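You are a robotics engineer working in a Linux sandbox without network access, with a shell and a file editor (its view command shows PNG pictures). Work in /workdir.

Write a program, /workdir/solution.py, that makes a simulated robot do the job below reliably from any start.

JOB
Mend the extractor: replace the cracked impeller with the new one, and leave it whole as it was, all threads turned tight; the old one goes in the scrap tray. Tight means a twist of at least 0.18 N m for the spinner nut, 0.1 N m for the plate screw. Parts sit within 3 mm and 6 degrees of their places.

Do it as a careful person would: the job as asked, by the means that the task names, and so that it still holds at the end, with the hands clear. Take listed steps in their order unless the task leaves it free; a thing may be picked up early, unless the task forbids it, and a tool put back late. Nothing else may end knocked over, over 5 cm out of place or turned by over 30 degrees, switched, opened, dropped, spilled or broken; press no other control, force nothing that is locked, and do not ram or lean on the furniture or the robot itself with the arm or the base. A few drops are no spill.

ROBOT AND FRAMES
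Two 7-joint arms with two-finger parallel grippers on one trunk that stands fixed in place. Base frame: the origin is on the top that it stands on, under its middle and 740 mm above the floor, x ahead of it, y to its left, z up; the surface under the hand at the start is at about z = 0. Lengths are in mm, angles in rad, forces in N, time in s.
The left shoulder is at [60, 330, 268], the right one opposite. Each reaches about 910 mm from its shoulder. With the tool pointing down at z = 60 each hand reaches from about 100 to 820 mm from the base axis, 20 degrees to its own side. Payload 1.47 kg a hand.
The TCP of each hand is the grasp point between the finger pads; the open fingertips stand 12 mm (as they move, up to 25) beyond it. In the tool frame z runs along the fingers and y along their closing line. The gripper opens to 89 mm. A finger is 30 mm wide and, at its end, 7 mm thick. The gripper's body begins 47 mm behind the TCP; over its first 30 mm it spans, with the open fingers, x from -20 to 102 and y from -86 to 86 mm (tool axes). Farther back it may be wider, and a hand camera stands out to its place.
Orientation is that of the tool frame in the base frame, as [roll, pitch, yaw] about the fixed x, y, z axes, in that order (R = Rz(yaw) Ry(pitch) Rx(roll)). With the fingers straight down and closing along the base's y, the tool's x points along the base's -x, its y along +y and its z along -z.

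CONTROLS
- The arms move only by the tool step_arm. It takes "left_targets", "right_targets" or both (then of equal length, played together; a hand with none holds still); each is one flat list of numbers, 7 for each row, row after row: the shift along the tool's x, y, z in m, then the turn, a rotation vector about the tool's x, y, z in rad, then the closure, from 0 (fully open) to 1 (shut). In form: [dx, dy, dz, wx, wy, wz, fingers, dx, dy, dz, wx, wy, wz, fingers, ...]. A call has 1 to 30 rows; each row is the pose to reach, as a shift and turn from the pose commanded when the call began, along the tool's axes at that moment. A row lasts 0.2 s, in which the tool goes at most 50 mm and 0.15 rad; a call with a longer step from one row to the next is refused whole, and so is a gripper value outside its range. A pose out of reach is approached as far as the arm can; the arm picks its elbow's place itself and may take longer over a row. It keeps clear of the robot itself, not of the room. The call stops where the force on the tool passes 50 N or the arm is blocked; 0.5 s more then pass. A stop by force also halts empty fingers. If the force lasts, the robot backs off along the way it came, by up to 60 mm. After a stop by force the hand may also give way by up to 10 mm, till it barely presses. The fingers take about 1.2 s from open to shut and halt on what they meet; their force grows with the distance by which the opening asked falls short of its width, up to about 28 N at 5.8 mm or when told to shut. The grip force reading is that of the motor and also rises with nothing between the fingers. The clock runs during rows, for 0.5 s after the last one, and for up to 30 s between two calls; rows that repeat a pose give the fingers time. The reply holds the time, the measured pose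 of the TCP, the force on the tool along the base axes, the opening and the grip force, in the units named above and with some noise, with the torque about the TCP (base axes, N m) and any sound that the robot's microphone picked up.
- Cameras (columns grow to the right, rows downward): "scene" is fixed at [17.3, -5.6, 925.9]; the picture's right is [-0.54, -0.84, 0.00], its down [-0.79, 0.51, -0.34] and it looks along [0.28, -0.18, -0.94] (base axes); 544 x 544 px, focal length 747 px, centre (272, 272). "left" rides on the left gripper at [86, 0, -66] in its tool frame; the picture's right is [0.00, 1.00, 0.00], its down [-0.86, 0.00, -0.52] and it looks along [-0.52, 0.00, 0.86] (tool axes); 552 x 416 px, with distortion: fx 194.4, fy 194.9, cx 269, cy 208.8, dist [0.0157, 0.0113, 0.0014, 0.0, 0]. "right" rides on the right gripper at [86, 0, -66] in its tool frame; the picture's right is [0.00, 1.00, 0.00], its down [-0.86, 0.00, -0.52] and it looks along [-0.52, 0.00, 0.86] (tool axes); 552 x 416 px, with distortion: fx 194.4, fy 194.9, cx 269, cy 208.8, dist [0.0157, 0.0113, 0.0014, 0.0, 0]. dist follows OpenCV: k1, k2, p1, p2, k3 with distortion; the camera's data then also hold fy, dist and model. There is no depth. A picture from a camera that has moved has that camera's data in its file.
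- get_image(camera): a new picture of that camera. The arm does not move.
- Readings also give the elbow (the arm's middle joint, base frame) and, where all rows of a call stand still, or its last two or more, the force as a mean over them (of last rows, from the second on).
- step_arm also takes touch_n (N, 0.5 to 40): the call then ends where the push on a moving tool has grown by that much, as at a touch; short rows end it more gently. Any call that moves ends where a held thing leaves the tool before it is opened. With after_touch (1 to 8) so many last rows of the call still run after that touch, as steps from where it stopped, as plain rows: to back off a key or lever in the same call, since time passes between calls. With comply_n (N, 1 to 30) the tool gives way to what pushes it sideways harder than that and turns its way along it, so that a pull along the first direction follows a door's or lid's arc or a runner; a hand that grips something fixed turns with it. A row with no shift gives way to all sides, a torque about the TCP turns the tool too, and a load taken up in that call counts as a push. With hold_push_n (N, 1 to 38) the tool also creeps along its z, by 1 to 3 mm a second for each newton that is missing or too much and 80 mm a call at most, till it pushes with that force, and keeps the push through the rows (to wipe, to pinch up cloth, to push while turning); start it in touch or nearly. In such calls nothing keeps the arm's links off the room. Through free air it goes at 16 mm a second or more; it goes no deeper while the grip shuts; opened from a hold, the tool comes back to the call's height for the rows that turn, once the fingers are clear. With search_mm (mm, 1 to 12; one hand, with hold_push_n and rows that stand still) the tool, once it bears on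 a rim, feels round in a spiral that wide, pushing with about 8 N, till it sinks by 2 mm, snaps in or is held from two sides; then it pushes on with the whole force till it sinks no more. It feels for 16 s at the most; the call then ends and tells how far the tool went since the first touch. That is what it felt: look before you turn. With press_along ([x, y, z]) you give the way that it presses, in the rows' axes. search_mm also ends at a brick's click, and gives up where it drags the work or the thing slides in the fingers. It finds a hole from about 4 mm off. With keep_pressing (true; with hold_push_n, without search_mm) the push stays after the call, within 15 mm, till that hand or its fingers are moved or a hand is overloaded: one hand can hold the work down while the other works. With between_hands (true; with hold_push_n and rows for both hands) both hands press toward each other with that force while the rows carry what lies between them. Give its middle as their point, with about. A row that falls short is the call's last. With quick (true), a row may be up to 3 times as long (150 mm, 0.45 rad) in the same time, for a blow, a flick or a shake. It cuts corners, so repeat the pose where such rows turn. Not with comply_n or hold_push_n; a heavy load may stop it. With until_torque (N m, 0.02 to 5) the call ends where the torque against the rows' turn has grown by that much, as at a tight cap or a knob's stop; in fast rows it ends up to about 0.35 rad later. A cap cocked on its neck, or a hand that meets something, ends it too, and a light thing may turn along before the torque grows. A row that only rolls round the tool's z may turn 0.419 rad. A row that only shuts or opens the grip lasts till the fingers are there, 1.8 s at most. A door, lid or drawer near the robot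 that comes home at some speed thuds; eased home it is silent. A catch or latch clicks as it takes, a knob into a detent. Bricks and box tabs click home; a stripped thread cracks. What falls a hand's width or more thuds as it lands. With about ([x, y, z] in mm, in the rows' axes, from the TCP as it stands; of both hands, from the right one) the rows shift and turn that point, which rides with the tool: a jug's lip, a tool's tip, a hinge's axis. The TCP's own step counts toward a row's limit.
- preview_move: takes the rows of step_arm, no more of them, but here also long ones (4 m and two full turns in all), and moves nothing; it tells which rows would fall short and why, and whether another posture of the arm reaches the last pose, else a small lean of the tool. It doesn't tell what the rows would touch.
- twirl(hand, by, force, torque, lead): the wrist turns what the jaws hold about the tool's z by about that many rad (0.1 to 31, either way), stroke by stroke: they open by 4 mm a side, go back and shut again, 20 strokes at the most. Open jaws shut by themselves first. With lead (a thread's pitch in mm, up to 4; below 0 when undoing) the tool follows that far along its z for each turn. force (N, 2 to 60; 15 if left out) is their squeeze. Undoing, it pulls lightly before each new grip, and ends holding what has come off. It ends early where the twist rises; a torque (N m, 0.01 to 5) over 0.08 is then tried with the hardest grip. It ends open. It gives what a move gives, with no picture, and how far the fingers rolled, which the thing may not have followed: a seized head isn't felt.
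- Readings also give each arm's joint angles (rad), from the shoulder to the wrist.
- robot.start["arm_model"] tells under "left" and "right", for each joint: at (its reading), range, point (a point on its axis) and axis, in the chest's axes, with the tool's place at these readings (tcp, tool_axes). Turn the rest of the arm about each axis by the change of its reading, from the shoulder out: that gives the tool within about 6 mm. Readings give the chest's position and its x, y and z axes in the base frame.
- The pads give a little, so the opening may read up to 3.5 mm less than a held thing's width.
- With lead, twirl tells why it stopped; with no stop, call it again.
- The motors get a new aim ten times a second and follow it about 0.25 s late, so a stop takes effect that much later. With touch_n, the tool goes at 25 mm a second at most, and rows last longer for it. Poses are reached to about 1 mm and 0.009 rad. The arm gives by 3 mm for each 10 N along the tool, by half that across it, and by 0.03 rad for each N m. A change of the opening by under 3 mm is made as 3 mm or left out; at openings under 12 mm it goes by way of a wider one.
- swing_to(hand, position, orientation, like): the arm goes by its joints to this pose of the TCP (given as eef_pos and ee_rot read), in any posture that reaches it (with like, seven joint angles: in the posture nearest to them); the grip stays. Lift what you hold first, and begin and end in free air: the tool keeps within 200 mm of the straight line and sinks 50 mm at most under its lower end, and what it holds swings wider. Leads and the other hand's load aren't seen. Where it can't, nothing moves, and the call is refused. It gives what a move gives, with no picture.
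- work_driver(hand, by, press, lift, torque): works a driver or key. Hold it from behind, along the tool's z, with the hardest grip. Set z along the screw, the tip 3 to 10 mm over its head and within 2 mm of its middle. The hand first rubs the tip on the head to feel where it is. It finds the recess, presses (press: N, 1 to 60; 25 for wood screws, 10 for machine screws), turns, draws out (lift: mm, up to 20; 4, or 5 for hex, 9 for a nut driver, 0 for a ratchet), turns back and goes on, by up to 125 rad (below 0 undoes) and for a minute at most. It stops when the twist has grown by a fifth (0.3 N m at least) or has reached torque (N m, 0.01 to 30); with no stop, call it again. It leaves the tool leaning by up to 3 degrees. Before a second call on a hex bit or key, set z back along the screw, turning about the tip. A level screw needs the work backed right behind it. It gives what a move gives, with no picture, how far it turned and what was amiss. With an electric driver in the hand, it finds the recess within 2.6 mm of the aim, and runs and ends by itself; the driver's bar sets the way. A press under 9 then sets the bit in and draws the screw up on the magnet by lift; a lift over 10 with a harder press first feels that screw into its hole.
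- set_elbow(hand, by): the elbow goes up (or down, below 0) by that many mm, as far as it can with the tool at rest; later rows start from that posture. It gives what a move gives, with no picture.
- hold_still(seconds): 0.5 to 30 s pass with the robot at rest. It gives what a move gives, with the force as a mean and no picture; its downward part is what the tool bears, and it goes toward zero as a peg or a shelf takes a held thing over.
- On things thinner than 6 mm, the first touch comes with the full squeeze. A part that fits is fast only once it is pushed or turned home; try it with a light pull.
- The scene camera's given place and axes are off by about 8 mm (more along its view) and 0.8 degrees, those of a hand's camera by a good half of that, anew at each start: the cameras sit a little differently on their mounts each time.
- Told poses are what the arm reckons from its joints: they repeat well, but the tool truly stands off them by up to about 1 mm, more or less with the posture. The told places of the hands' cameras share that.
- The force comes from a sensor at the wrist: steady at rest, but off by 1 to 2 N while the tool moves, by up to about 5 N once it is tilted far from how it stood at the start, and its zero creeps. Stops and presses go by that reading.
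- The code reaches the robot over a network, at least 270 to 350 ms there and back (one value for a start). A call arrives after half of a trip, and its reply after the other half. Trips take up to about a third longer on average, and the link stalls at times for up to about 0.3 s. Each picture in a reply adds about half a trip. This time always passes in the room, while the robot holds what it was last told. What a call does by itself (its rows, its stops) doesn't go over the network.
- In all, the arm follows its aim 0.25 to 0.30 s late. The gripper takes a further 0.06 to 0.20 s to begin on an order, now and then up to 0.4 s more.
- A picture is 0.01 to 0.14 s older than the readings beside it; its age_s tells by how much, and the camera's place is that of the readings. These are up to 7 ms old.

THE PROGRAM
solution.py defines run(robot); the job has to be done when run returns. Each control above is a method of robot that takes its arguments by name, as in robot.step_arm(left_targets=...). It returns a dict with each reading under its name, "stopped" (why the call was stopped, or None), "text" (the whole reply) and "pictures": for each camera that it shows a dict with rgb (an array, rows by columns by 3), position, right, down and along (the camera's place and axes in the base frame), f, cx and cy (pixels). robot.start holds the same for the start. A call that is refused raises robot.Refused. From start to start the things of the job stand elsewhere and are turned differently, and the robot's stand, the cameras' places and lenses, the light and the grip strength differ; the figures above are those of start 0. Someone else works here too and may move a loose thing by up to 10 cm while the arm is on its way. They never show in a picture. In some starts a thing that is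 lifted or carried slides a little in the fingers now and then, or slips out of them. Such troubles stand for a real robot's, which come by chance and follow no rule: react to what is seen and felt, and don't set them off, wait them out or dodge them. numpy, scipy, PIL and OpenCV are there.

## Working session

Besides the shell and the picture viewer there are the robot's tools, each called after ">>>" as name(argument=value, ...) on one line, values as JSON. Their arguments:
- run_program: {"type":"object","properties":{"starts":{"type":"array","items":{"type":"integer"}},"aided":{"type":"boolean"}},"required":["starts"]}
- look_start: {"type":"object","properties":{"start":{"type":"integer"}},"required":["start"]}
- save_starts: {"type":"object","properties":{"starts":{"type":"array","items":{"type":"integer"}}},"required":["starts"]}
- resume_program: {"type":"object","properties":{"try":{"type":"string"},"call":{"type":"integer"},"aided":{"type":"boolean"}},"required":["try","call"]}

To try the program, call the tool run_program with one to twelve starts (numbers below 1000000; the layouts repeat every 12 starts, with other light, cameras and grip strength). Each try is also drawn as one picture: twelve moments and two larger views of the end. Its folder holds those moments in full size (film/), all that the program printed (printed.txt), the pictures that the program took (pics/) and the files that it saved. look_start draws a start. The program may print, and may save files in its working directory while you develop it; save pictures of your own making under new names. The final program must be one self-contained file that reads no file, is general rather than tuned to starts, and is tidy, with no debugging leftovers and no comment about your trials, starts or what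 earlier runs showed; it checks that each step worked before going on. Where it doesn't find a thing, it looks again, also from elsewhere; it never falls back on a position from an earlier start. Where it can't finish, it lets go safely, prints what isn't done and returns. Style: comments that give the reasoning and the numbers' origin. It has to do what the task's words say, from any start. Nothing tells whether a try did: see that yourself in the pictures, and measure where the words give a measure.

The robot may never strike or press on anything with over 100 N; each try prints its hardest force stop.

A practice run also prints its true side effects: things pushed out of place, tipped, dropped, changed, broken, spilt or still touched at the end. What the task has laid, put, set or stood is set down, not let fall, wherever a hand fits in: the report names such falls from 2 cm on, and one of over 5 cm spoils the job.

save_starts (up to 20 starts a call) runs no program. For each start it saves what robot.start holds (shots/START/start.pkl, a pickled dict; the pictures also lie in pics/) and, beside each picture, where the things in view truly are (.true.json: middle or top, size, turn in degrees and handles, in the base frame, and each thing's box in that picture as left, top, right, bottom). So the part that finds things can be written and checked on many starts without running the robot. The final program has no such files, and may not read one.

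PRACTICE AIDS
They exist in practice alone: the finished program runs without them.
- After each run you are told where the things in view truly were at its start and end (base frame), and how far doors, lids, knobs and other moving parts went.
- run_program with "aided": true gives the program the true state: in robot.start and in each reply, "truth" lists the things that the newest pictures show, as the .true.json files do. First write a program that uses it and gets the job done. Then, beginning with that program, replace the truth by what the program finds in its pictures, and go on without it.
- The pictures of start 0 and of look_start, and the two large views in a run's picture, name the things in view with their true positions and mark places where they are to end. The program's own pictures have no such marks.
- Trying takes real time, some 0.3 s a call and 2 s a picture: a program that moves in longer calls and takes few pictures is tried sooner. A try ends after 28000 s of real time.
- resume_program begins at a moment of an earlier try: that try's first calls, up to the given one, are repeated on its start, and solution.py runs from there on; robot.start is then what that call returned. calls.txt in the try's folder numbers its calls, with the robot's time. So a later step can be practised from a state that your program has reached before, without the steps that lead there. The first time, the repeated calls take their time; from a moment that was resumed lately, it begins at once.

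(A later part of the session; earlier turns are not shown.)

```bash
cd /workdir; cat src/f_hands.py
```

```text
# ---------------------------------------------------------------------------------- handling

HOVER = 66.0  # over a grip: the fingertips then clear even the driver's cap
CARRY = 78.0  # a load's underside on its way: over the housing's rim and every loose part
AGREE = 0.5   # share of a part's edge points that must agree for it to count as seen
SURE = 0.7    # and for one picture to prove that it has moved: two sides of four fit in a wrong place too
HANDY = 330.0  # from its own base, where a hand has the most room to turn


def best_first(ways):
    """Sorts (merit, ...) tuples and drops the merits."""
    return [way[1:] for way in sorted(ways, key=lambda way: -way[0])]


class Hands:
    """Finding, fetching, carrying and placing the parts, with whichever arm has the room."""

    def __init__(self, robot):
        left, right = self.arms = Arm(robot, "left"), Arm(robot, "right")
        left.other, right.other = right, left
        parts = make_parts()
        self.housing, self.grille, self.plate, self.nut, self.old, self.new, self.tray, self.stand, self.driver = parts
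        self.room = Room(self.arms, parts)
        self.closed = self.nut_on = True
        self.fallen = None  # (arm, part, where it was missed) until that part is found again

    # ------------------------------------------------------------------------------ moving

    def travel(self, arm, goal, opening=None, then=(), alone=True):
        """Takes the hand to goal, if there is a clear way and the poses after it are in reach too."""
        if alone:
            self.retire(arm.other)
        other = arm.other.aim, arm.other.width
        for way in islice(self.room.routes(arm, arm.aim, goal, max(arm.width, opening or 0), other), 8):
            if arm.reaches([*way[1:], *then]):
                arm.opening = arm.opening if opening is None else opening
                # Each corner is held for a row, for the arm follows late and would cut it.
                legs = [[*line(a, b, 25 if arm.load else 40, 0.14), b] for a, b in zip(way, way[1:]) if np.any(a != b)]
                arm.play(sum(legs, []) + [goal])
                return True
        return False

    def retire(self, arm):
        if np.linalg.norm(arm.aim[:3] - arm.rest[:3]) > 10 and not self.travel(arm, arm.rest, alone=False):
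            raise Trouble(f"the {arm.name} hand has no way back to its rest")

    # ------------------------------------------------------------------------------ looking

    def look(self, arm):
        view = arm.look()
        if arm.load:
            view.hide(arm.load, arm.load_pose())
        return view

    def outlooks(self, arm, *spots):
        """Pictures from where the hand is, then of the spots from higher up, other sides and the other hand."""
        yield self.look(arm)
        for arm in [arm] if arm.load else [arm, arm.other]:
            for turn, spot in product((0.7, -0.7, 2.0, -2.0), spots):
                yaw = arm.azimuth(spot) + turn  # the camera looks back, from 190 ahead of the TCP to 280 behind
                goals = [pose(spot[:2] + ahead * heading(yaw), 300, yaw) for ahead in (60, 140, -40, -120)]
                if any(self.room.clearance(arm, goal, OPEN)[0] > 10 and self.travel(arm, goal) for goal in goals):
                    yield self.look(arm)

    def locate(self, arm, part):
        """Measures where the part, or what it sits in, now is; someone may have moved it by 100 mm."""
        if part.pose is None:
            return self.locate(arm, part.host)
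        shape = self.grille if part is self.housing and self.closed else part
        last, views = at_height(part.pose, part.pose[2] + (shape.home if shape is not part else 0)), []
        for view in self.outlooks(arm, last):
            views.append(view)
            guess, _ = search(views, shape, last[2], last, 130 * min(len(views), 4) ** 0.5)
            guess[3] = last[3] + (wrap(guess[3] - last[3], shape.period) if shape.period else 0)
            found, share = max((fit(views, shape, start) for start in (last, guess)), key=lambda result: result[1])
            if share > (AGREE if len(views) > 1 or np.linalg.norm((found - last)[:2]) < 4 else SURE):
                part.pose = at_height(found, part.pose[2])
                return None
        raise Trouble(f"the {part.name} is not to be seen")

    def fastened(self, part):
        return part is self.grille and self.closed or part is self.nut and self.nut_on

    def find_fallen(self, arm, part, missed):
        """Looks for a part that slipped out on its way: it may be back in its place, on the table or on the fan."""
        part.pose = None
        home, way = part.at, missed - arm.taken_at
        if part is self.driver:  # the next grip shows whether it slid back down its bore
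            if np.hypot(*(missed - home)[:2]) > 5:
                raise Trouble("the driver has fallen over")
            return
        part.pose = pose(missed, 0, missed[3])
        spots, views = [missed, arm.taken_at] if np.hypot(*way[:2]) > 100 else [missed], []
        for view in self.outlooks(arm, *spots):
            for other in (self.grille, self.plate, self.nut, self.old, self.new):
                if other.aside and other is not part:
                    view.hide(other, other.pose)
            views.append(view)
            if len(views) <= len(spots):  # it takes two pictures to tell the height
                continue
            half = np.abs(way[:2]) / 2 + 90 + 20 * len(views)
            guesses = [search(views, part, z, missed - way / 2, half)[0] for z in (0, home[2], SHAFT_TOP, RIM)]
            found, share = max((fit(views, part, guess, FALLEN) for guess in guesses), key=lambda result: result[1])
            seated, seated_share = fit(views, part, home)
            back = seated_share > max(share - 0.1, AGREE) and np.linalg.norm((seated - home)[:3]) < 4
            if back and (self.fastened(part) or part not in (self.grille, self.nut)):
                part.pose = None
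                return
            if share > AGREE:
                found[3] = missed[3] + (wrap(found[3] - missed[3], part.period) if part.period else 0)
                part.pose = pose(found, 0, found[3]) if found[2] < 6 else found
                return
        raise Trouble(f"the {part.name} fell and is not to be seen")

    def check_load(self, arm, exact=True):
        """Measures how the load lies in the fingers, where it may have slid; only an exact job needs to see it."""
        part, view = arm.load, arm.look()
        grip = pose((0, 0), part.grip_height, -arm.held[3])

        def merit(result):  # of two fits that are about as good, the one that moved less
            moved = compose(result[0], grip) - compose(compose(view.tool, arm.held), grip)
            return result[1] - 0.02 * min(np.linalg.norm(moved[:3]), 6) - np.hypot(*moved[4:])

        # A slide down the fingers looks much like one toward the camera, so it is the last thing tried.
        for slides in ([(0, 0), (-6, 0), (6, 0)], [(x, z) for x in (0, -6, 6) for z in (0, 6, -6, -12, -18)]):
            guesses = [compose(view.tool, arm.held + [x, 0, z, 0, 0, 0]) for x, z in slides]
            found, share = max((fit([view], part, guess, play, 10, about=grip) for guess in guesses
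                                for play in (part.play * [1, 1, 1, 1, 0, 0], part.play)), key=merit)
            if share > AGREE:
                break
        if abs(arm.width - part.grip_width) > 4 or exact and share < 0.4:
            raise Trouble(f"the {part.name} is not in the hand as it should be")
        if share >= 0.4:
            arm.held = compose(inverse(view.tool), found)

    # ------------------------------------------------------------------------------ gripping

    def grips(self, arm, part, at, lean=0.0):
        """Tool poses that grip the part at that pose, the room that each has, and how handy each is."""
        height = at[2] + part.grip_height + 12 * abs(lean)  # a leaning fingertip dips with its corner
        yaws = arm.unwound(at, at[3] + part.grip_turn + np.arange(0, 6.28, part.period or np.pi / 8))
        tools = np.array([pose(at, height, yaw, lean * heading(yaw)) for yaw in yaws])
        room = np.min([self.room.clearance(arm, tools + [0, 0, up, 0, 0, 0], part.opening, [at, part.at])
                       for up in (0, 90)], 0)
        strain = 4 * np.abs(yaws - arm.azimuth(at)) + np.abs(arm.radius(at) - HANDY) / 40
        return tools, room, np.minimum(room, 30) - strain

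    def choices(self, part, end=None, leans=(0.0, 0.12, 0.22)):
        """Ways (arm, tool pose) to grip the part that will also do at the pose end(arm), the best first.

        Near its own base an arm has room only if the hand leans away from it.
        """
        for lean in leans:
            found = []
            for arm in self.arms:
                tools, room, merit = self.grips(arm, part, part.at, lean)
                if end:  # a round part may be turned at will on its way
                    _, end_room, end_merit = self.grips(arm, part, end(arm), lean)
                    room = np.minimum(room, end_room if part.period else end_room.max())
                    merit = merit + (end_merit if part.period else end_merit.max())
                at_work = np.linalg.norm(arm.aim[:3] - arm.rest[:3]) > 10
                found += [(m + 5 * at_work, arm, tool) for m, r, tool in zip(merit, room, tools) if r > 5]
            yield from best_first(found)[:8]

    def fetch(self, part, choices):
        """Grips the part in the first of choices() that can be reached; returns the arm."""
        for _ in range(4):
            before = part.at
            for arm, tool in islice(choices(), 24):
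                if self.travel(arm, at_height(tool, tool[2] + HOVER), part.opening, [tool]):
                    break
            else:
                raise Trouble(f"no hand can reach the {part.name}")
            grip = compose(inverse(before), tool)
            self.locate(arm, part)
            tool = compose(part.at, grip)
            tool[3] = arm.aim[3] + wrap(tool[3] - arm.aim[3])
            hover = at_height(tool, tool[2] + HOVER)
            if np.linalg.norm(hover[:3] - arm.aim[:3]) > 12 or abs(hover[3] - arm.aim[3]) > 0.15:
                continue  # it isn't where it was: choose and look again
            arm.align(hover)
            if not arm.rise(-HOVER, 5, touch_n=5):
                arm.grip(0)
                if abs(arm.width - part.grip_width) < 3:
                    at = part.at
                    if part is self.driver or not part.period:  # these count their yaw from the hand's
                        at[3] = tool[3]
                    arm.load, arm.held, arm.taken_at = part, compose(inverse(tool), at), at
                    arm.held[3] = wrap(arm.held[3])
                    return arm
                arm.grip(part.opening)
            arm.move(hover, 10)
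        raise Trouble(f"the fingers don't get hold of the {part.name}")

    def lift(self, arm, to=CARRY):
        """Lifts the load, the first 24 mm gently. What is held back is set down again and let go."""
        part, start = arm.load, arm.aim
        if arm.rise(24, 2.5, touch_n=7):
            arm.move(start, 2.5)
            if not part.aside:
                self.closed |= part is self.grille
                self.nut_on |= part is self.nut
            self.release(arm, 0 if part.aside else None)
            raise Stuck(f"the {part.name} doesn't come free")
        part.pose = None
        arm.rise(max(to - arm.load_pose()[2], 1), 12)

    # ------------------------------------------------------------------------------ placing

    def bring(self, arm, at, height=CARRY):
        """Carries the load to that height over the pose."""
        return self.travel(arm, arm.carrying(at_height(at, height)), then=[arm.carrying(at)])

    def bring_handily(self, arm, at):
        """Carries the load over the pose, with a yaw that suits the arm; returns that pose, or None."""
        if arm.load.period:
            yaws = [arm.unwound(at, at[3] - arm.held[3]) + arm.held[3]]
        else:
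            tools, _, merit = self.grips(arm, arm.load, at, -arm.held[4])
            yaws = tools[np.argsort(-merit)[:5], 3]
        return next((goal for goal in (pose(at, at[2], yaw) for yaw in yaws) if self.bring(arm, goal)), None)

    def over(self, arm, at, height):
        """Whether the load hangs at that height over the pose, which a new look may have moved."""
        return np.linalg.norm(arm.load_pose()[:3] - [at[0], at[1], height]) < 12

    def lower(self, arm, at, force=3.0, step=4.0):
        """Lowers the load till it bears on something; returns how far it then is over that pose."""
        arm.rise(at[2] - 4 - arm.load_pose()[2], step, touch_n=force)
        return arm.load_pose()[2] - at[2]

    def wiggle(self, arm, radius, twist=0.0, force=3.0):
        """Presses lightly and goes once round a small circle, so that the load finds its way in."""
        angles = np.linspace(0, 2 * np.pi, 17)
        steps = np.zeros((17, 6))
        steps[:, :2], steps[:, 3] = heading(angles).T, twist * np.sin(3 * angles)
        circle = arm.carrying(compose(arm.aim, arm.held) + radius * steps)
        arm.play(polyline([arm.aim, *circle, arm.aim], turn=0.14), hold_push_n=force)

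    def seat(self, arm, at, above, slack=2.5):
        """Lowers the load into a close fit from that height; where it hangs on the rim, it is wiggled in."""
        arm.align(arm.carrying(at_height(at, above)))
        twist = 0.014 if arm.load in (self.plate, self.grille) else 0  # 1 mm at their edges
        for radius in (1.0, 1.5, 2.2, 3.0):
            if self.lower(arm, at) < slack:
                return
            self.wiggle(arm, radius, twist)
        if self.lower(arm, at) > slack:
            raise Trouble(f"the {arm.load.name} doesn't go into its place")

    def release(self, arm, loose_at=None):
        """Lets go; a part that isn't in its place keeps its pose, at the height loose_at."""
        part, at = arm.load, arm.load_pose()
        part.pose = None if loose_at is None else pose(at, loose_at, at[3])
        arm.load = None
        arm.grip(part.opening)
        arm.rise(HOVER, 15)

    def can_park(self, arm, part):
        """Whether the arm has some choice of spots for the part."""
        return len(list(islice(self.room.free_spots(arm, part, arm.rest, -part.grip_turn), 6))) == 6

    def park(self, arm, near=None):
        """Sets the load down on a free spot of the table."""
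        part = arm.load
        for at in islice(self.room.free_spots(arm, part, arm.aim if near is None else near, arm.held[3]), 0, 60, 4):
            if self.room.table_room(at[None]) and self.bring(arm, at):
                self.check_load(arm, exact=False)
                arm.move(arm.carrying(at_height(at, 50)), 15)
                if self.lower(arm, at) < 8:
                    return self.release(arm, 0)
                arm.move(arm.carrying(at_height(at, CARRY)), 15)
                self.room.table &= np.linalg.norm(MAP - at[:3], axis=-1) > part.half[0]  # something lies there
        raise Trouble(f"there is no free spot for the {part.name}")
```

```bash
cd /workdir; sed -n 1,360p src/g_job.py
```

```text
# ---------------------------------------------------------------------------------- the job

STROKE_OPENING = 40.0  # the fingers between two strokes on the nut, 6 mm off it on each side


class Job(Hands):
    """The steps of the repair. Each can be tried again after it went wrong part of the way."""

    def __init__(self, robot):
        super().__init__(robot)
        self.levels = [SCREW_IN, SCREW_IN]  # how high each screw stands
        self.turns = [0.0, 0.0]  # how far each has been undone
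        self.tight = [True, True]
        self.caught = [False, False]  # whether it may hang by the very start of its thread
        self.slid = np.zeros(6)  # how far the fan was slid to make room
        self.driver_turn = 0.0  # the hand's yaw on the driver, from the stand's
        self.barred = None  # (arm, part) where that arm found no way to the part's place

    # ------------------------------------------------------------------------------ getting to know the table

    def survey(self):
        """Finds everything from above, then calibrates both cameras on the grille."""
        views = {arm: [] for arm in self.arms}
        order = sorted(self.arms, key=lambda arm: abs(arm.aim[1]))
        for arm in order:
            arm.move(at_height(arm.aim, max(arm.aim[2], 330)))  # over the driver and the easel
        for turn in (0.0, 0.8, -0.8):
            for arm in order:
                for y, yaw in ((110, 0.15), (330, -0.45)):
                    if self.travel(arm, pose((300, y * arm.side), 390, (yaw + turn) * arm.side), OPEN, alone=False):
                        views[arm].append(arm.look())
            everything = sum(views.values(), [])
            fan, score = search(everything, self.grille, self.grille.home, MAP[0, 0] / 2 + MAP[-1, -1] / 2, (330, 640))
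            self.stand.pose, votes = find_stand(everything, self.stand)
            scores = [score]
            for part in (self.new, self.tray):
                part.pose, score = search(everything, part, 0, MAP[0, 0] / 2 + MAP[-1, -1] / 2, (330, 640))
                scores.append(score)
            if min(scores) > 0.35 and votes > 0.9:
                break
        else:
            raise Trouble("the fan, the new impeller, the tray or the driver is not to be seen")
        self.housing.pose = at_height(fan, 0)
        self.room.survey(everything)
        for arm in order[::-1]:
            views[arm] += self.calibrate(arm, views[arm])
        everything = sum(views.values(), [])
        self.housing.pose = find_spout(everything, self.housing.pose)
        for part in (self.new, self.tray, self.stand):
            part.pose, _ = fit(everything, part, part.pose)
        self.room.survey(everything)

    def calibrate(self, arm, earlier):
        """Fits the camera's mounting to pictures of the grille from several sides and heights.

        The earlier pictures were taken from far to its side, and so fix the camera's turn about the tool.
        """
        views, far, seems_at, last = [], [], [], self.grille.at
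        for turn, z in ((0.0, 300), (1.7, 240), (0.6, 150), (-0.6, 150), (-1.7, 240)):
            for ahead in (0, 50, 100):  # farther out, where the mast or an arm's base is near
                goal = pose(last[:2] + [ahead, 0], z, arm.azimuth(last) + turn)
                if self.room.clearance(arm, goal, OPEN)[0] > 12 and self.travel(arm, goal):
                    views.append(arm.look())
                    if z > 200:  # closer up, a camera's error is enough to take one louvre for the next
                        at, share = seeming_pose(views[-1], self.grille, last, 25 if far else 130)
                        if share > 0.8:
                            far.append(views[-1])
                            seems_at.append(at)
                            last = at_height(at, last[2])
                    break
        share = 0
        if len(far) > 1:
            last, _ = fit(far, self.grille, last, seems_at=seems_at)
            last, share = fit(views, self.grille, last, reach=4, seems_at=[last] * len(views))
        if share < 0.8:
            raise Trouble(f"the {arm.name} camera's pictures of the grille don't agree")
        last, _ = fit(views + earlier, self.grille, last, reach=3, seems_at=[last] * len(views + earlier))
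        self.housing.pose = at_height(last, 0)
        return views

    # ------------------------------------------------------------------------------ planning

    def swings(self, arm, held, axis, heights):
        """Ranges of yaw, of three, two and one quarter turns, in which the arm can turn a load at that axis."""
        yaws = arm.azimuth(axis) + np.arange(-16, 17) * QUARTER / 8
        grip = inverse(held)
        room = np.min([self.room.clearance(arm, [compose(pose(axis, z, yaw), grip) for yaw in yaws], STROKE_OPENING,
                                           self.housing.pose) for z in heights], 0)
        for quarters in (3, 2, 1):
            worst = ndimage.minimum_filter1d(room, 8 * quarters + 1, mode="constant", cval=-np.inf)
            best = np.argmax(np.minimum(worst, 30) - 0.1 * np.abs(yaws - yaws[16]))
            if worst[best] > 12:
                yield yaws[best - 4 * quarters], yaws[best + 4 * quarters]

    def driver_choices(self):
        """Ways to grip the driver with which both screws can be turned by half a turn or more at a stroke.

        The hand leans away from its own shoulder where the stand is close to it.
        """
        found = []
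        for arm in self.arms:
            for lean in (0.0, 0.15, 0.3, 0.45):
                held = inverse(pose((0, 0), self.driver.grip_height, 0, (lean, 0)))
                swing = min(np.ptp(next(self.swings(arm, held, place(self.housing.pose, (*screw, 0)), (SCREW_IN, CARRY)), 0))
                            for screw in SCREWS)
                if swing > 3:
                    found += [(merit + 4 * swing - 40 * lean - 8 * (lean > 0), arm, tool) for tool, room, merit
                              in zip(*self.grips(arm, self.driver, self.driver.at, lean)) if room > 5]
        return best_first(found)

    def presses(self, arm, tool):
        """Poses in which the other hand can hold the spout down while this one grips the grille there."""
        found = []
        outward = self.housing.pose[3] + QUARTER
        tip = place(self.housing.pose, (SPOUT[0], SPOUT[1], SPOUT_TOP))
        for lean in (0.4, 0.55):
            for turn in (-2.2, -QUARTER, -0.95, 0.95, QUARTER, 2.2):
                corner = (7 * abs(np.sin(turn)) + 13 * abs(np.cos(turn))) * np.sin(lean)  # it touches first
                press = pose(tip, tip[2] + corner, arm.other.unwound(tip, outward + turn), lean * heading(outward))
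                press[:3] = place(press, (0, 0, finger_reach(0)))
                poses = [press, compose(press, pose((0, 0), HOVER, 0))]
                room = min(self.room.clearance(arm.other, poses, 0, self.housing.pose,
                                               (tool + [0, 0, up, 0, 0, 0], self.grille.grip_width)).min() for up in (0, 25))
                if room > 5:
                    found.append((min(room, 25) - 3 * abs(press[3] - arm.other.azimuth(tip)) - 20 * lean, press))
        return sorted(found, key=lambda way: -way[0])

    def grille_choices(self):
        """Grips on the grille that leave the other hand a way to the spout.

        Fingers that close along the spout's line are best at keeping the fan from tipping.
        """
        found, arms = [], [arm for arm in self.arms if self.can_park(arm, self.grille)]
        for rank, (arm, tool) in enumerate(self.choices(self.grille, leans=[0.0])):
            for merit, press in self.presses(arm, tool)[:1] if arm in arms else []:
                found.append((merit - 2 * rank + 15 * abs(np.cos(tool[3] - self.housing.pose[3])), arm, tool, press))
        for arm, tool, press in best_first(found):
            above = compose(press, pose((0, 0), HOVER, 0))
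            if any(self.room.routes(arm.other, arm.other.rest, above, OPEN, (tool, self.grille.grip_width))):
                yield arm, tool

    def workable(self, at):
        """Whether the grille and the screws can be reached with the fan at that pose."""
        real, self.housing.pose = self.housing.pose, at
        fine = bool(self.driver_choices()) and any(self.grille_choices())
        self.housing.pose = real
        return fine

    # ------------------------------------------------------------------------------ the fan as a whole

    def slide_fan(self, way):
        """Slides the closed fan over the table by the grille's boss."""
        def end(_):
            return at_height(self.housing.pose + way[-1], self.grille.home)

        arm = self.fetch(self.grille, lambda: self.choices(self.grille, end, (0.0, 0.2, 0.3, 0.4)))
        start = self.housing.pose
        try:
            arm.play(polyline(arm.aim + way, 5), touch_n=15)  # it slides with 5 N
        finally:
            self.housing.pose = pose(arm.load_pose(), 0, start[3])
            self.slid[:2] += (self.housing.pose - start)[:2]
            self.release(arm)
        expected = self.housing.pose
        self.locate(arm, self.housing)
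        self.slid[:2] += (self.housing.pose - expected)[:2]

    def make_room(self):
        """Where the fan stands too close to the robot, slides it to the nearest spot with room to spare."""
        for _ in range(3):
            for way in self.room.slides(self.housing, 11):
                spare = 8 if len(way) > 1 else 2  # a slide ends some mm off
                ends = [self.housing.pose + way[-1] + pose(spare * heading(k * QUARTER), 0, 0) for k in range(4)]
                if not np.any(way[-1] % 20) and all(map(self.workable, ends)):
                    break
            else:
                raise Trouble("there is no room to work on the fan")
            if len(way) == 1:
                return
            self.slide_fan(way)
        raise Trouble("the fan doesn't slide to where there is room")

    def restore_fan(self):
        if np.linalg.norm(self.slid) > 12:
            way = min(self.room.slides(self.housing, 4), key=lambda way: np.linalg.norm(way[-1] + self.slid))
            if len(way) > 1:
                self.slide_fan(way)
        if np.linalg.norm(self.slid) > 30:
            raise Trouble("the fan is not back where it stood")

    # ------------------------------------------------------------------------------ the grille

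    def take_off_grille(self):
        """The catch can hold more than the fan weighs, so the other hand holds the spout down."""
        if not self.closed:
            return self.put_aside(self.grille)
        self.make_room()
        arm = self.fetch(self.grille, self.grille_choices)
        holder, start = arm.other, arm.aim
        for _, press in self.presses(arm, arm.aim)[:4]:
            above = compose(press, pose((0, 0), HOVER, 0))
            if self.travel(holder, above, 0, [press], alone=False):
                break
        else:
            raise Trouble("the other hand doesn't get to the spout")
        if not holder.move(compose(press, pose((0, 0), -6, 0)), 5, touch_n=4) or abs(holder.aim[2] - press[2]) > 5:
            raise Trouble("the other hand missed the spout")
        holder.wait(4, hold_push_n=15)
        idle = arm.push
        for _ in range(10):
            arm.rise(3, 1.5)
            if "pop" in arm.reply["text"] or (arm.pose[2] > start[2] + 5 and idle - arm.push < 3):
                self.closed = False
                break
        else:
            arm.move(start, 3)
        holder.move(above, 8)
        if self.closed:
            raise Trouble("the grille doesn't come off")
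        self.retire(holder)
        self.lift(arm)
        self.park(arm)

    def put_aside(self, part):
        """Takes a part that is free off the fan."""
        if not part.aside:
            arms = [arm for arm in self.arms if self.can_park(arm, part)]
            arm = self.fetch(part, lambda: (way for way in self.choices(part) if way[0] in arms))
            self.lift(arm, CARRY + 8)  # the screws hang out below the plate
            self.park(arm)

    def put_on_grille(self):
        if self.closed:
            return
        arm, at = self.bring_square(self.grille)
        self.seat(arm, at, RIM + 4, 6)
        for force in (3, 3, 12, 22, 32, 38):
            if force == 3:
                self.wiggle(arm, 1.2, 0.014)
            else:
                arm.wait(8, hold_push_n=force)
            if "snap" in arm.reply["text"]:
                break
        else:
            arm.move(arm.pose, 2)
            raise Trouble("the grille doesn't snap in")
        arm.move(arm.pose, 2)
        self.closed = True
        self.release(arm)

    def bring_square(self, part):
        """Brings the plate or grille over the housing, which is measured first: they will hide it."""
        def choices():
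            return self.choices(part, lambda _: at_height(self.housing.pose, part.home))

        for arm, tool in islice(choices(), 4):
            over = compose(at_height(self.housing.pose, part.home), compose(inverse(part.at), tool))
            if self.travel(arm, pose(over, 140, arm.unwound(over, over[3])), OPEN):
                self.locate(arm, self.housing)
                break
        arm = self.fetch(part, choices)
        self.lift(arm)
        at = self.bring_handily(arm, at_height(self.housing.pose, part.home))
        if at is None:
            raise Trouble(f"there is no way to the housing with the {part.name}")
        self.check_load(arm)
        return arm, at

    # ------------------------------------------------------------------------------ threads

    def begin_strokes(self, arm, axis, heights, undo):
        """Carries the load over the axis, to the start of the widest stroke there is room for."""
        for swing in self.swings(arm, arm.held, axis, heights):
            start, end = swing if undo else swing[::-1]
            stroke = arm.carrying(line(pose(axis, heights[0], start), pose(axis, heights[0], end), turn=QUARTER))
            if self.travel(arm, arm.carrying(pose(axis, CARRY, start)), then=stroke):
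                return start, end
        raise Trouble(f"there is no room to turn the {arm.load.name}")

    def tighten(self, arm, end, step, press, torque):
        """Turns the load clockwise toward the yaw end; tells whether the twist reached that torque twice in a row.

        Only a twist that is felt on the move counts: at rest the fan creeps round and takes it off.
        """
        def bites(yaw, step):
            return arm.roll(yaw, step, hold_push_n=press, until_torque=max(torque - arm.twist, torque / 2))

        while arm.load_yaw > end + 0.03:
            if bites(max(end, arm.load_yaw - 2.4), step):  # as far as fits into one call
                arm.wait(2, hold_push_n=press)
                if bites(arm.load_yaw - 0.4, 0.05):
                    return True
        return False

    def take_driver(self):
        """Draws the driver from its stand. If it slides in the fingers, it goes straight back for a new grip."""
        arm = self.fetch(self.driver, self.driver_choices)
        start, width = arm.aim, arm.width
        self.driver_turn = start[3] - self.stand.pose[3]
        self.lift(arm, POST_TOP + 15)
        try:
            self.check_load(arm)
            if abs(arm.width - width) > 0.5 or arm.load_pose()[2] < POST_TOP + 7:
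                raise Trouble("the driver slid in the fingers")
        except Trouble:
            if arm.width > self.driver.grip_width / 2:
                arm.move(start, 5, touch_n=10)
                if arm.pose[2] < start[2] + 40:  # the tip is well inside the bore
                    self.release(arm)
            raise
        return arm

    def gauge_driver(self, arm, mark, at, beside):
        """Stands the driver's tip beside a mark, and measures both in one picture; returns the mark's pose.

        The touch gives the tip's height, which the camera can hardly tell from its place.
        """
        self.check_load(arm)
        arm.move(arm.carrying(at_height(beside, beside[2] + 14)))
        self.lower(arm, at_height(beside, beside[2] - 6))
        arm.wait(4, hold_push_n=5)
        view, stands = arm.look(), arm.load_pose()
        arm.rise(16, 6)
        whole = Part("driver", 17, 205, QUARTER, self.driver.edges + TIP)
        tip, share = fit([view], whole, at_height(stands, beside[2]), np.array([4, 2, 0, 0.02, 0.04, 0.005]), 5)
        found, seen = fit([view], mark, at, np.array([1, 1, 1, 0, 0, 0]), 4)
        if abs(stands[2] - beside[2]) > 8 or min(share, seen) < AGREE:
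            raise Trouble(f"the driver's tip and the {mark.name} are not where they should be")
        arm.held = compose(inverse(view.tool), tip)
        return found

    def stow_driver(self, arm):
        def bore():
            at = self.driver.at
            return pose(at, at[2], arm.unwound(at, at[3] + self.driver_turn + aside))

        for _ in range(3):
            for aside in (0, 0.3, -0.3):
                if self.bring(arm, bore(), POST_TOP + 15):
                    break
            else:
                raise Trouble("there is no way back to the stand")
            self.locate(arm, self.stand)
            if self.over(arm, bore(), POST_TOP + 15):
                break
        mouth = at_height(bore(), POST_TOP)
        mouth[:2] = self.gauge_driver(arm, BORE_MOUTH, mouth, compose(mouth, pose((0, 10), 0, 0)))[:2]
        self.seat(arm, at_height(mouth, POST_TOP - 15), POST_TOP + 4)
        # The bore is long and close, so it takes some force to set a leaning driver upright.
        for radius in (0, 2, 4):
            if radius:
                self.wiggle(arm, radius, force=6)
            if self.lower(arm, at_height(mouth, self.driver.home), 10) < 6:
                return self.release(arm)
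        raise Trouble("the driver sticks in its stand")

    def turn_screws(self, undo):
        todo = [k for k in (0, 1) if (self.turns[k] < SCREW_TURNS or self.caught[k] if undo else not self.tight[k])]
        if todo:
            arm = self.take_driver()
```

```bash
cd /workdir; sed -n 361,680p src/g_job.py
```

```text
            for k in todo:
                if not any(self.turn_screw(arm, k, undo) for _ in range(5)):
                    raise Trouble("a plate screw doesn't " + ("come out" if undo else "go tight"))
            self.stow_driver(arm)

    def aim_driver(self, arm, k, undo):
        """Sets the driver's tip over a screw; returns the screw's axis and the yaws at which a stroke starts and ends."""
        def spot(aside=0.0):
            return place(self.housing.pose, (SCREWS[k][0], SCREWS[k][1] + aside, 0))

        for _ in range(3):
            start, end = self.begin_strokes(arm, spot(), (SCREW_IN, CARRY), undo)
            self.locate(arm, self.housing)
            if self.over(arm, spot(), CARRY):
                break
        aside = 18 * np.sign(np.sin(self.housing.pose[3] - start) + 1e-9)  # the shaft mustn't hide the screw
        axis = self.gauge_driver(arm, SCREW_HEAD, pose(spot(), self.levels[k], 0), pose(spot(aside), PLATE_TOP, start))
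        if np.linalg.norm(arm.held[:3]) > self.driver.grip_height + 17:  # the fingers are then on its cap
            raise Trouble("the driver has slid too far down the fingers")
        arm.align(arm.carrying(pose(axis, SCREW_OUT + SCREW_RECESS + 3, start)))
        return axis, start, end

    def enter_recess(self, arm, axis, level, undo):
        arm.tare()
        self.lower(arm, pose(axis, level, 0))
        arm.wait(2, hold_push_n=7)
        # A twist to and fro would make a free screw catch its thread and jam.
        free = level > SCREW_OUT - 1.5
        if arm.load_pose()[2] > level + 1.5 and not (free and undo):
            self.wiggle(arm, 1.0, 0 if free else 0.2, 4)

    def leave_recess(self, arm, axis, level):
        """Slowly, lest the tip take a free screw along."""
        arm.move(arm.carrying(pose(axis, max(arm.load_pose()[2], level) + SCREW_RECESS + 3, arm.load_yaw)), 2)

    def turn_screw(self, arm, k, undo):
        """Turns a screw free or tight; gives up where the tip's height shows that it left the recess or slid.

        Strokes of whole quarter turns keep the cross in line with its recess.
        """
        caught, self.caught[k] = self.caught[k], False
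        axis, start, end = self.aim_driver(arm, k, undo)
        if caught:  # a screw that has only just caught its thread jams, but runs true once it is further in
            arm.roll(min(start + np.pi, end), 0.4)
            self.enter_recess(arm, axis, self.levels[k], False)
            arm.roll(start, 0.2, hold_push_n=7, until_torque=0.15)
            self.turns[k] = SCREW_TURNS - 1.2
            self.leave_recess(arm, axis, self.levels[k])
            arm.roll(start, 0.4)
        turn, done = (end - start) / (2 * np.pi), False
        for stroke in range(int((SCREW_TURNS + 2.5) / abs(turn))):
            level = self.levels[k]
            self.enter_recess(arm, axis, level, undo)
            if undo:  # from 0.3 N m on the fan turns along, which only the first loosening may take
                self.tight[k] = False
                bites = arm.roll(end, 0.4, hold_push_n=7, until_torque=0.15 if level > SCREW_IN + 2 else 0.5)
            else:  # fast rows overshoot, so they are kept for where the screw is far from home
                near = level + SCREW_PITCH * turn < SCREW_IN + 1
                bites = self.tighten(arm, end, 0.12 if near else 0.4, 9, 0.16)
            tip = arm.load_pose()[2]
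            top = tip > SCREW_OUT - 1.5
            lost = stroke > 0 and abs(tip - np.clip(level + SCREW_PITCH * turn, SCREW_IN, SCREW_OUT)) > 1.5
            if not lost:
                self.levels[k] = np.clip(tip, SCREW_IN, SCREW_OUT)
                # The count of turns has to agree with the height, but a free screw rises no further.
                shown, turns = (tip - SCREW_IN) / SCREW_PITCH, self.turns[k] + (arm.load_yaw - start) / (2 * np.pi)
                self.turns[k] = np.clip(turns, shown - 0.6, np.inf if top else shown + 0.7)
                self.tight[k] = not undo and bites and tip < SCREW_IN + 1.2
                self.caught[k] = undo and bites and top
                done = self.turns[k] >= SCREW_TURNS and not self.caught[k] if undo else self.tight[k]
            if bites and top and not undo:  # it went in askew
                arm.roll(start, 0.2, hold_push_n=4, until_torque=0.15)
            self.leave_recess(arm, axis, level)
            if lost or done or bites:
                break
            arm.roll(start, 0.4)
        arm.move(arm.carrying(pose(axis, CARRY, arm.load_yaw)), 2)
        return done

    def nut_holds(self, arm):
        """Whether the nut is on its thread: a pull of 2 mm then takes about 5 N."""
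        start = arm.pose
        arm.play([at_height(arm.aim, start[2] + up) for up in (0, 1, 2.2, 2.2, 2.2)])
        holds = arm.pose[2] < start[2] + 1.2
        if holds:
            arm.move(at_height(arm.aim, start[2]))
        return holds

    def regrip_nut(self, arm, axis, yaw):
        arm.grip(STROKE_OPENING)
        arm.held = inverse(pose((0, 0), self.nut.grip_height, 0))
        arm.move(arm.carrying(pose(axis, self.nut.seat[2], arm.load_yaw)))
        arm.roll(yaw, 0.4)
        arm.tare()
        arm.grip(0)
        if abs(arm.width - self.nut.grip_width) > 3:
            raise Trouble("the fingers lost the nut")

    def nut_swing(self, arm):
        held = inverse(pose((0, 0), self.nut.grip_height, 0))
        return next(self.swings(arm, held, self.housing.pose, (self.nut.home, CARRY)), None)

    def grip_nut(self):
        """Grips the nut on its shaft at the start of an undoing stroke; returns the arm and that stroke's yaws."""
        def choices():
            ways = best_first([(np.ptp(swing) - arm.radius(self.housing.pose) / 1000, arm, swing)
                               for arm in self.arms for swing in [self.nut_swing(arm)] if swing])
            height = self.nut.seat[2] + self.nut.grip_height
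            return [(arm, pose(self.housing.pose, height, swing[0])) for arm, swing in ways]

        arm = self.fetch(self.nut, choices)
        swing = self.nut_swing(arm)
        if swing is None:
            raise Trouble("there is no room to turn the nut")
        return arm, swing

    def take_off_nut(self):
        nut = self.nut
        if not self.nut_on:
            return self.put_aside(nut)
        arm, (start, end) = self.grip_nut()
        axis, climb = self.housing.pose, NUT_PITCH * (end - start) / (2 * np.pi)
        # The push keeps the fan from turning along while the nut breaks loose.
        arm.wait(3, hold_push_n=12)
        arm.roll(start + 0.7, 0.07, hold_push_n=12)
        arm.move(at_height(arm.aim, arm.pose[2]))
        for _ in range(int(NUT_PITCH * (NUT_TURNS + 3) / climb)):
            arm.roll(end, 0.4, climb)
            nut.seat[2] = min(nut.seat[2] + climb, nut.home + NUT_PITCH * NUT_TURNS)
            if not self.nut_holds(arm):
                self.nut_on = False
                self.lift(arm)
                return self.park(arm)
            self.regrip_nut(arm, axis, start)
        raise Trouble("the spinner nut doesn't come off")

    def start_nut(self):
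        """Brings the nut to the shaft and turns it till its thread has caught; returns as grip_nut does."""
        nut = self.nut

        def choices():
            ways = self.choices(nut, lambda _: at_height(self.housing.pose, nut.home))
            return (way for way in ways if self.nut_swing(way[0]))

        arm = self.fetch(nut, choices)
        self.lift(arm)
        for _ in range(3):
            start, end = self.begin_strokes(arm, self.housing.pose, (nut.home, CARRY), False)
            self.locate(arm, self.housing)
            if self.over(arm, self.housing.pose, CARRY):
                break
        self.check_load(arm)
        axis, nut.seat[2] = self.housing.pose, nut.home + NUT_PITCH * NUT_TURNS
        for radius in (0, 1.0, 1.8, 2.6):
            arm.align(arm.carrying(pose(axis, SHAFT_TOP + 4, start)))
            self.lower(arm, pose(axis, nut.seat[2], start))
            if radius:
                self.wiggle(arm, radius)
            arm.roll(end, 0.3, hold_push_n=4, until_torque=0.25)
            if self.nut_holds(arm):
                nut.seat[2] += NUT_PITCH * (end - start) / (2 * np.pi)
                self.nut_on = True
                return arm, self.nut_swing(arm) or (end, start)
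            arm.rise(SHAFT_TOP + 4 - arm.load_pose()[2], 3)
            arm.roll(start, 0.4)
        raise Trouble("the spinner nut doesn't catch its thread")

    def put_on_nut(self):
        nut = self.nut
        arm, (end, start) = self.grip_nut() if self.nut_on else self.start_nut()
        axis, climb = self.housing.pose, NUT_PITCH * (end - start) / (2 * np.pi)
        for _ in range(int(NUT_PITCH * (NUT_TURNS + 2) / -climb)):
            self.regrip_nut(arm, axis, start)
            near = nut.seat[2] + climb < nut.home + 0.6 * NUT_PITCH
            tight = self.tighten(arm, end, 0.1 if near else 0.4, 10, 0.22)
            nut.seat[2] = max(nut.seat[2] + NUT_PITCH * (arm.load_yaw - start) / (2 * np.pi), nut.home)
            arm.move(at_height(arm.aim, arm.pose[2]))
            if tight:
                self.release(arm)
                if nut.seat[2] < nut.home + 2 * NUT_PITCH:
                    return
                self.take_off_nut()
                raise Trouble("the spinner nut binds before it is down")
        raise Trouble("the spinner nut doesn't go tight")

    # ------------------------------------------------------------------------------ plate and impellers

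    def take_off_plate(self):
        self.turn_screws(undo=True)
        try:
            self.put_aside(self.plate)
        except Stuck:  # a screw still holds by its last turn
            self.caught = [True, True]
            raise

    def put_on_plate(self):
        if self.plate.pose is not None:
            arm, at = self.bring_square(self.plate)
            self.seat(arm, at, RIM + 4)
            self.release(arm)

    def tray_spot(self, arm):
        """The place in the tray that lies handiest for the arm, 10 mm or more from the tray's walls."""
        spots = place(self.tray.pose, [(x, y, 0) for x in (0, -18, 18) for y in (0, -8, 8)])
        return pose(min(spots, key=lambda spot: abs(arm.radius(spot) - HANDY)), TRAY_FLOOR, 0)

    def bring_round(self, part, target, end):
        """Fetches an impeller and brings it over the pose end(arm) in the tray or housing, which is then measured."""
        def choices():
            return (way for way in self.choices(part, end) if self.barred != (way[0], part))

        if not any(choices()):  # no one grip will do at both ends, so it is set down between the arms
            arm = self.fetch(part, lambda: self.choices(part, leans=(0.0, 0.2, 0.4) if part.aside else (0.0, 0.2)))
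            self.lift(arm)
            self.park(arm, pose((HANDY, 0), 0, 0))
            self.barred = self.barred if any(choices()) else None
        arm = self.fetch(part, choices)
        self.lift(arm)
        for _ in range(3):
            at = self.bring_handily(arm, end(arm))
            if at is None:
                self.barred = arm, part
                raise Trouble(f"there is no way to the {target.name} with the {part.name}")
            self.locate(arm, target)
            if self.over(arm, end(arm), CARRY):
                self.check_load(arm, exact=target is self.housing)
                return arm, pose(end(arm), at[2], at[3])
        raise Trouble(f"the {target.name} doesn't stay in one place")

    def scrap_old(self):
        arm, at = self.bring_round(self.old, self.tray, self.tray_spot)
        arm.move(arm.carrying(at_height(at, 45)), 12)
        if self.lower(arm, at) > 6:
            raise Trouble("the old impeller doesn't go down into the tray")
        self.release(arm, TRAY_FLOOR)

    def put_in_new(self):
        arm, at = self.bring_round(self.new, self.housing, lambda _: at_height(self.housing.pose, self.new.home))
        self.seat(arm, at, RIM + 4, 4)
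        self.release(arm)

    # ------------------------------------------------------------------------------ the whole

    def free_hands(self):
        """After a trouble: puts away what is held and takes both hands back to their rests."""
        for arm in self.arms:
            arm.move(arm.pose)
        for arm in self.arms:
            part = arm.load
            if part is None:
                if arm.aim[2] < 200:
                    arm.rise(HOVER, 10)
            elif abs(arm.width - part.grip_width) > 4:
                self.fallen, arm.load = (arm, part, arm.load_pose()), None
                arm.grip(part.opening)
                arm.rise(HOVER + 20, 10)
            elif part is self.driver:
                arm.rise(max(POST_TOP + 15 - arm.load_pose()[2], 1), 3)
                self.stow_driver(arm)
            elif self.fastened(part):
                self.release(arm)
            else:
                self.lift(arm)
                self.park(arm)
        if self.fallen:
            self.find_fallen(*self.fallen)
            self.fallen = None
        for arm in sorted(self.arms, key=lambda arm: -np.hypot(*arm.aim[4:])):  # a leaning hand is the outer one
            self.retire(arm)

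    def let_go(self):
        """The last resort: sets down what is still held right where it is."""
        for arm in self.arms:
            if arm.load:
                self.lower(arm, pose((0, 0), 0, 0))
                self.release(arm, 0)

    def steps(self):
        return [("finding the things", self.survey),
                ("taking off the grille", self.take_off_grille),
                ("undoing the plate screws", lambda: self.turn_screws(undo=True)),
                ("taking off the plate", self.take_off_plate),
                ("taking off the spinner nut", self.take_off_nut),
                ("putting the cracked impeller in the tray", self.scrap_old),
                ("putting in the new impeller", self.put_in_new),
                ("tightening the spinner nut", self.put_on_nut),
                ("putting on the plate", self.put_on_plate),
                ("tightening the plate screws", lambda: self.turn_screws(undo=False)),
                ("snapping on the grille", self.put_on_grille),
                ("sliding the fan back", self.restore_fan),
                ("taking the hands clear", self.free_hands)]

    def works(self, name, step):
        try:
            step()
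        except (Trouble, self.arms[0].robot.Refused) as trouble:
            print(f"While {name}: {trouble}.")
            return False
        return True

    def attempt(self, name, step):
        for _ in range(6):
            if self.works(name, step):
                return True
            if not any(self.works("freeing the hands", self.free_hands) for _ in range(3)):
                self.works("letting go", self.let_go)
                break
        return False


def run(robot):
    job = Job(robot)
    steps = job.steps()
    for done, (name, step) in enumerate(steps):
        if not job.attempt(name, step):
            print("Not done: " + "; ".join(name for name, _ in steps[done:]) + ".")
            return
    print("The new impeller is in, the extractor is whole, and the cracked impeller is in the tray.")
```

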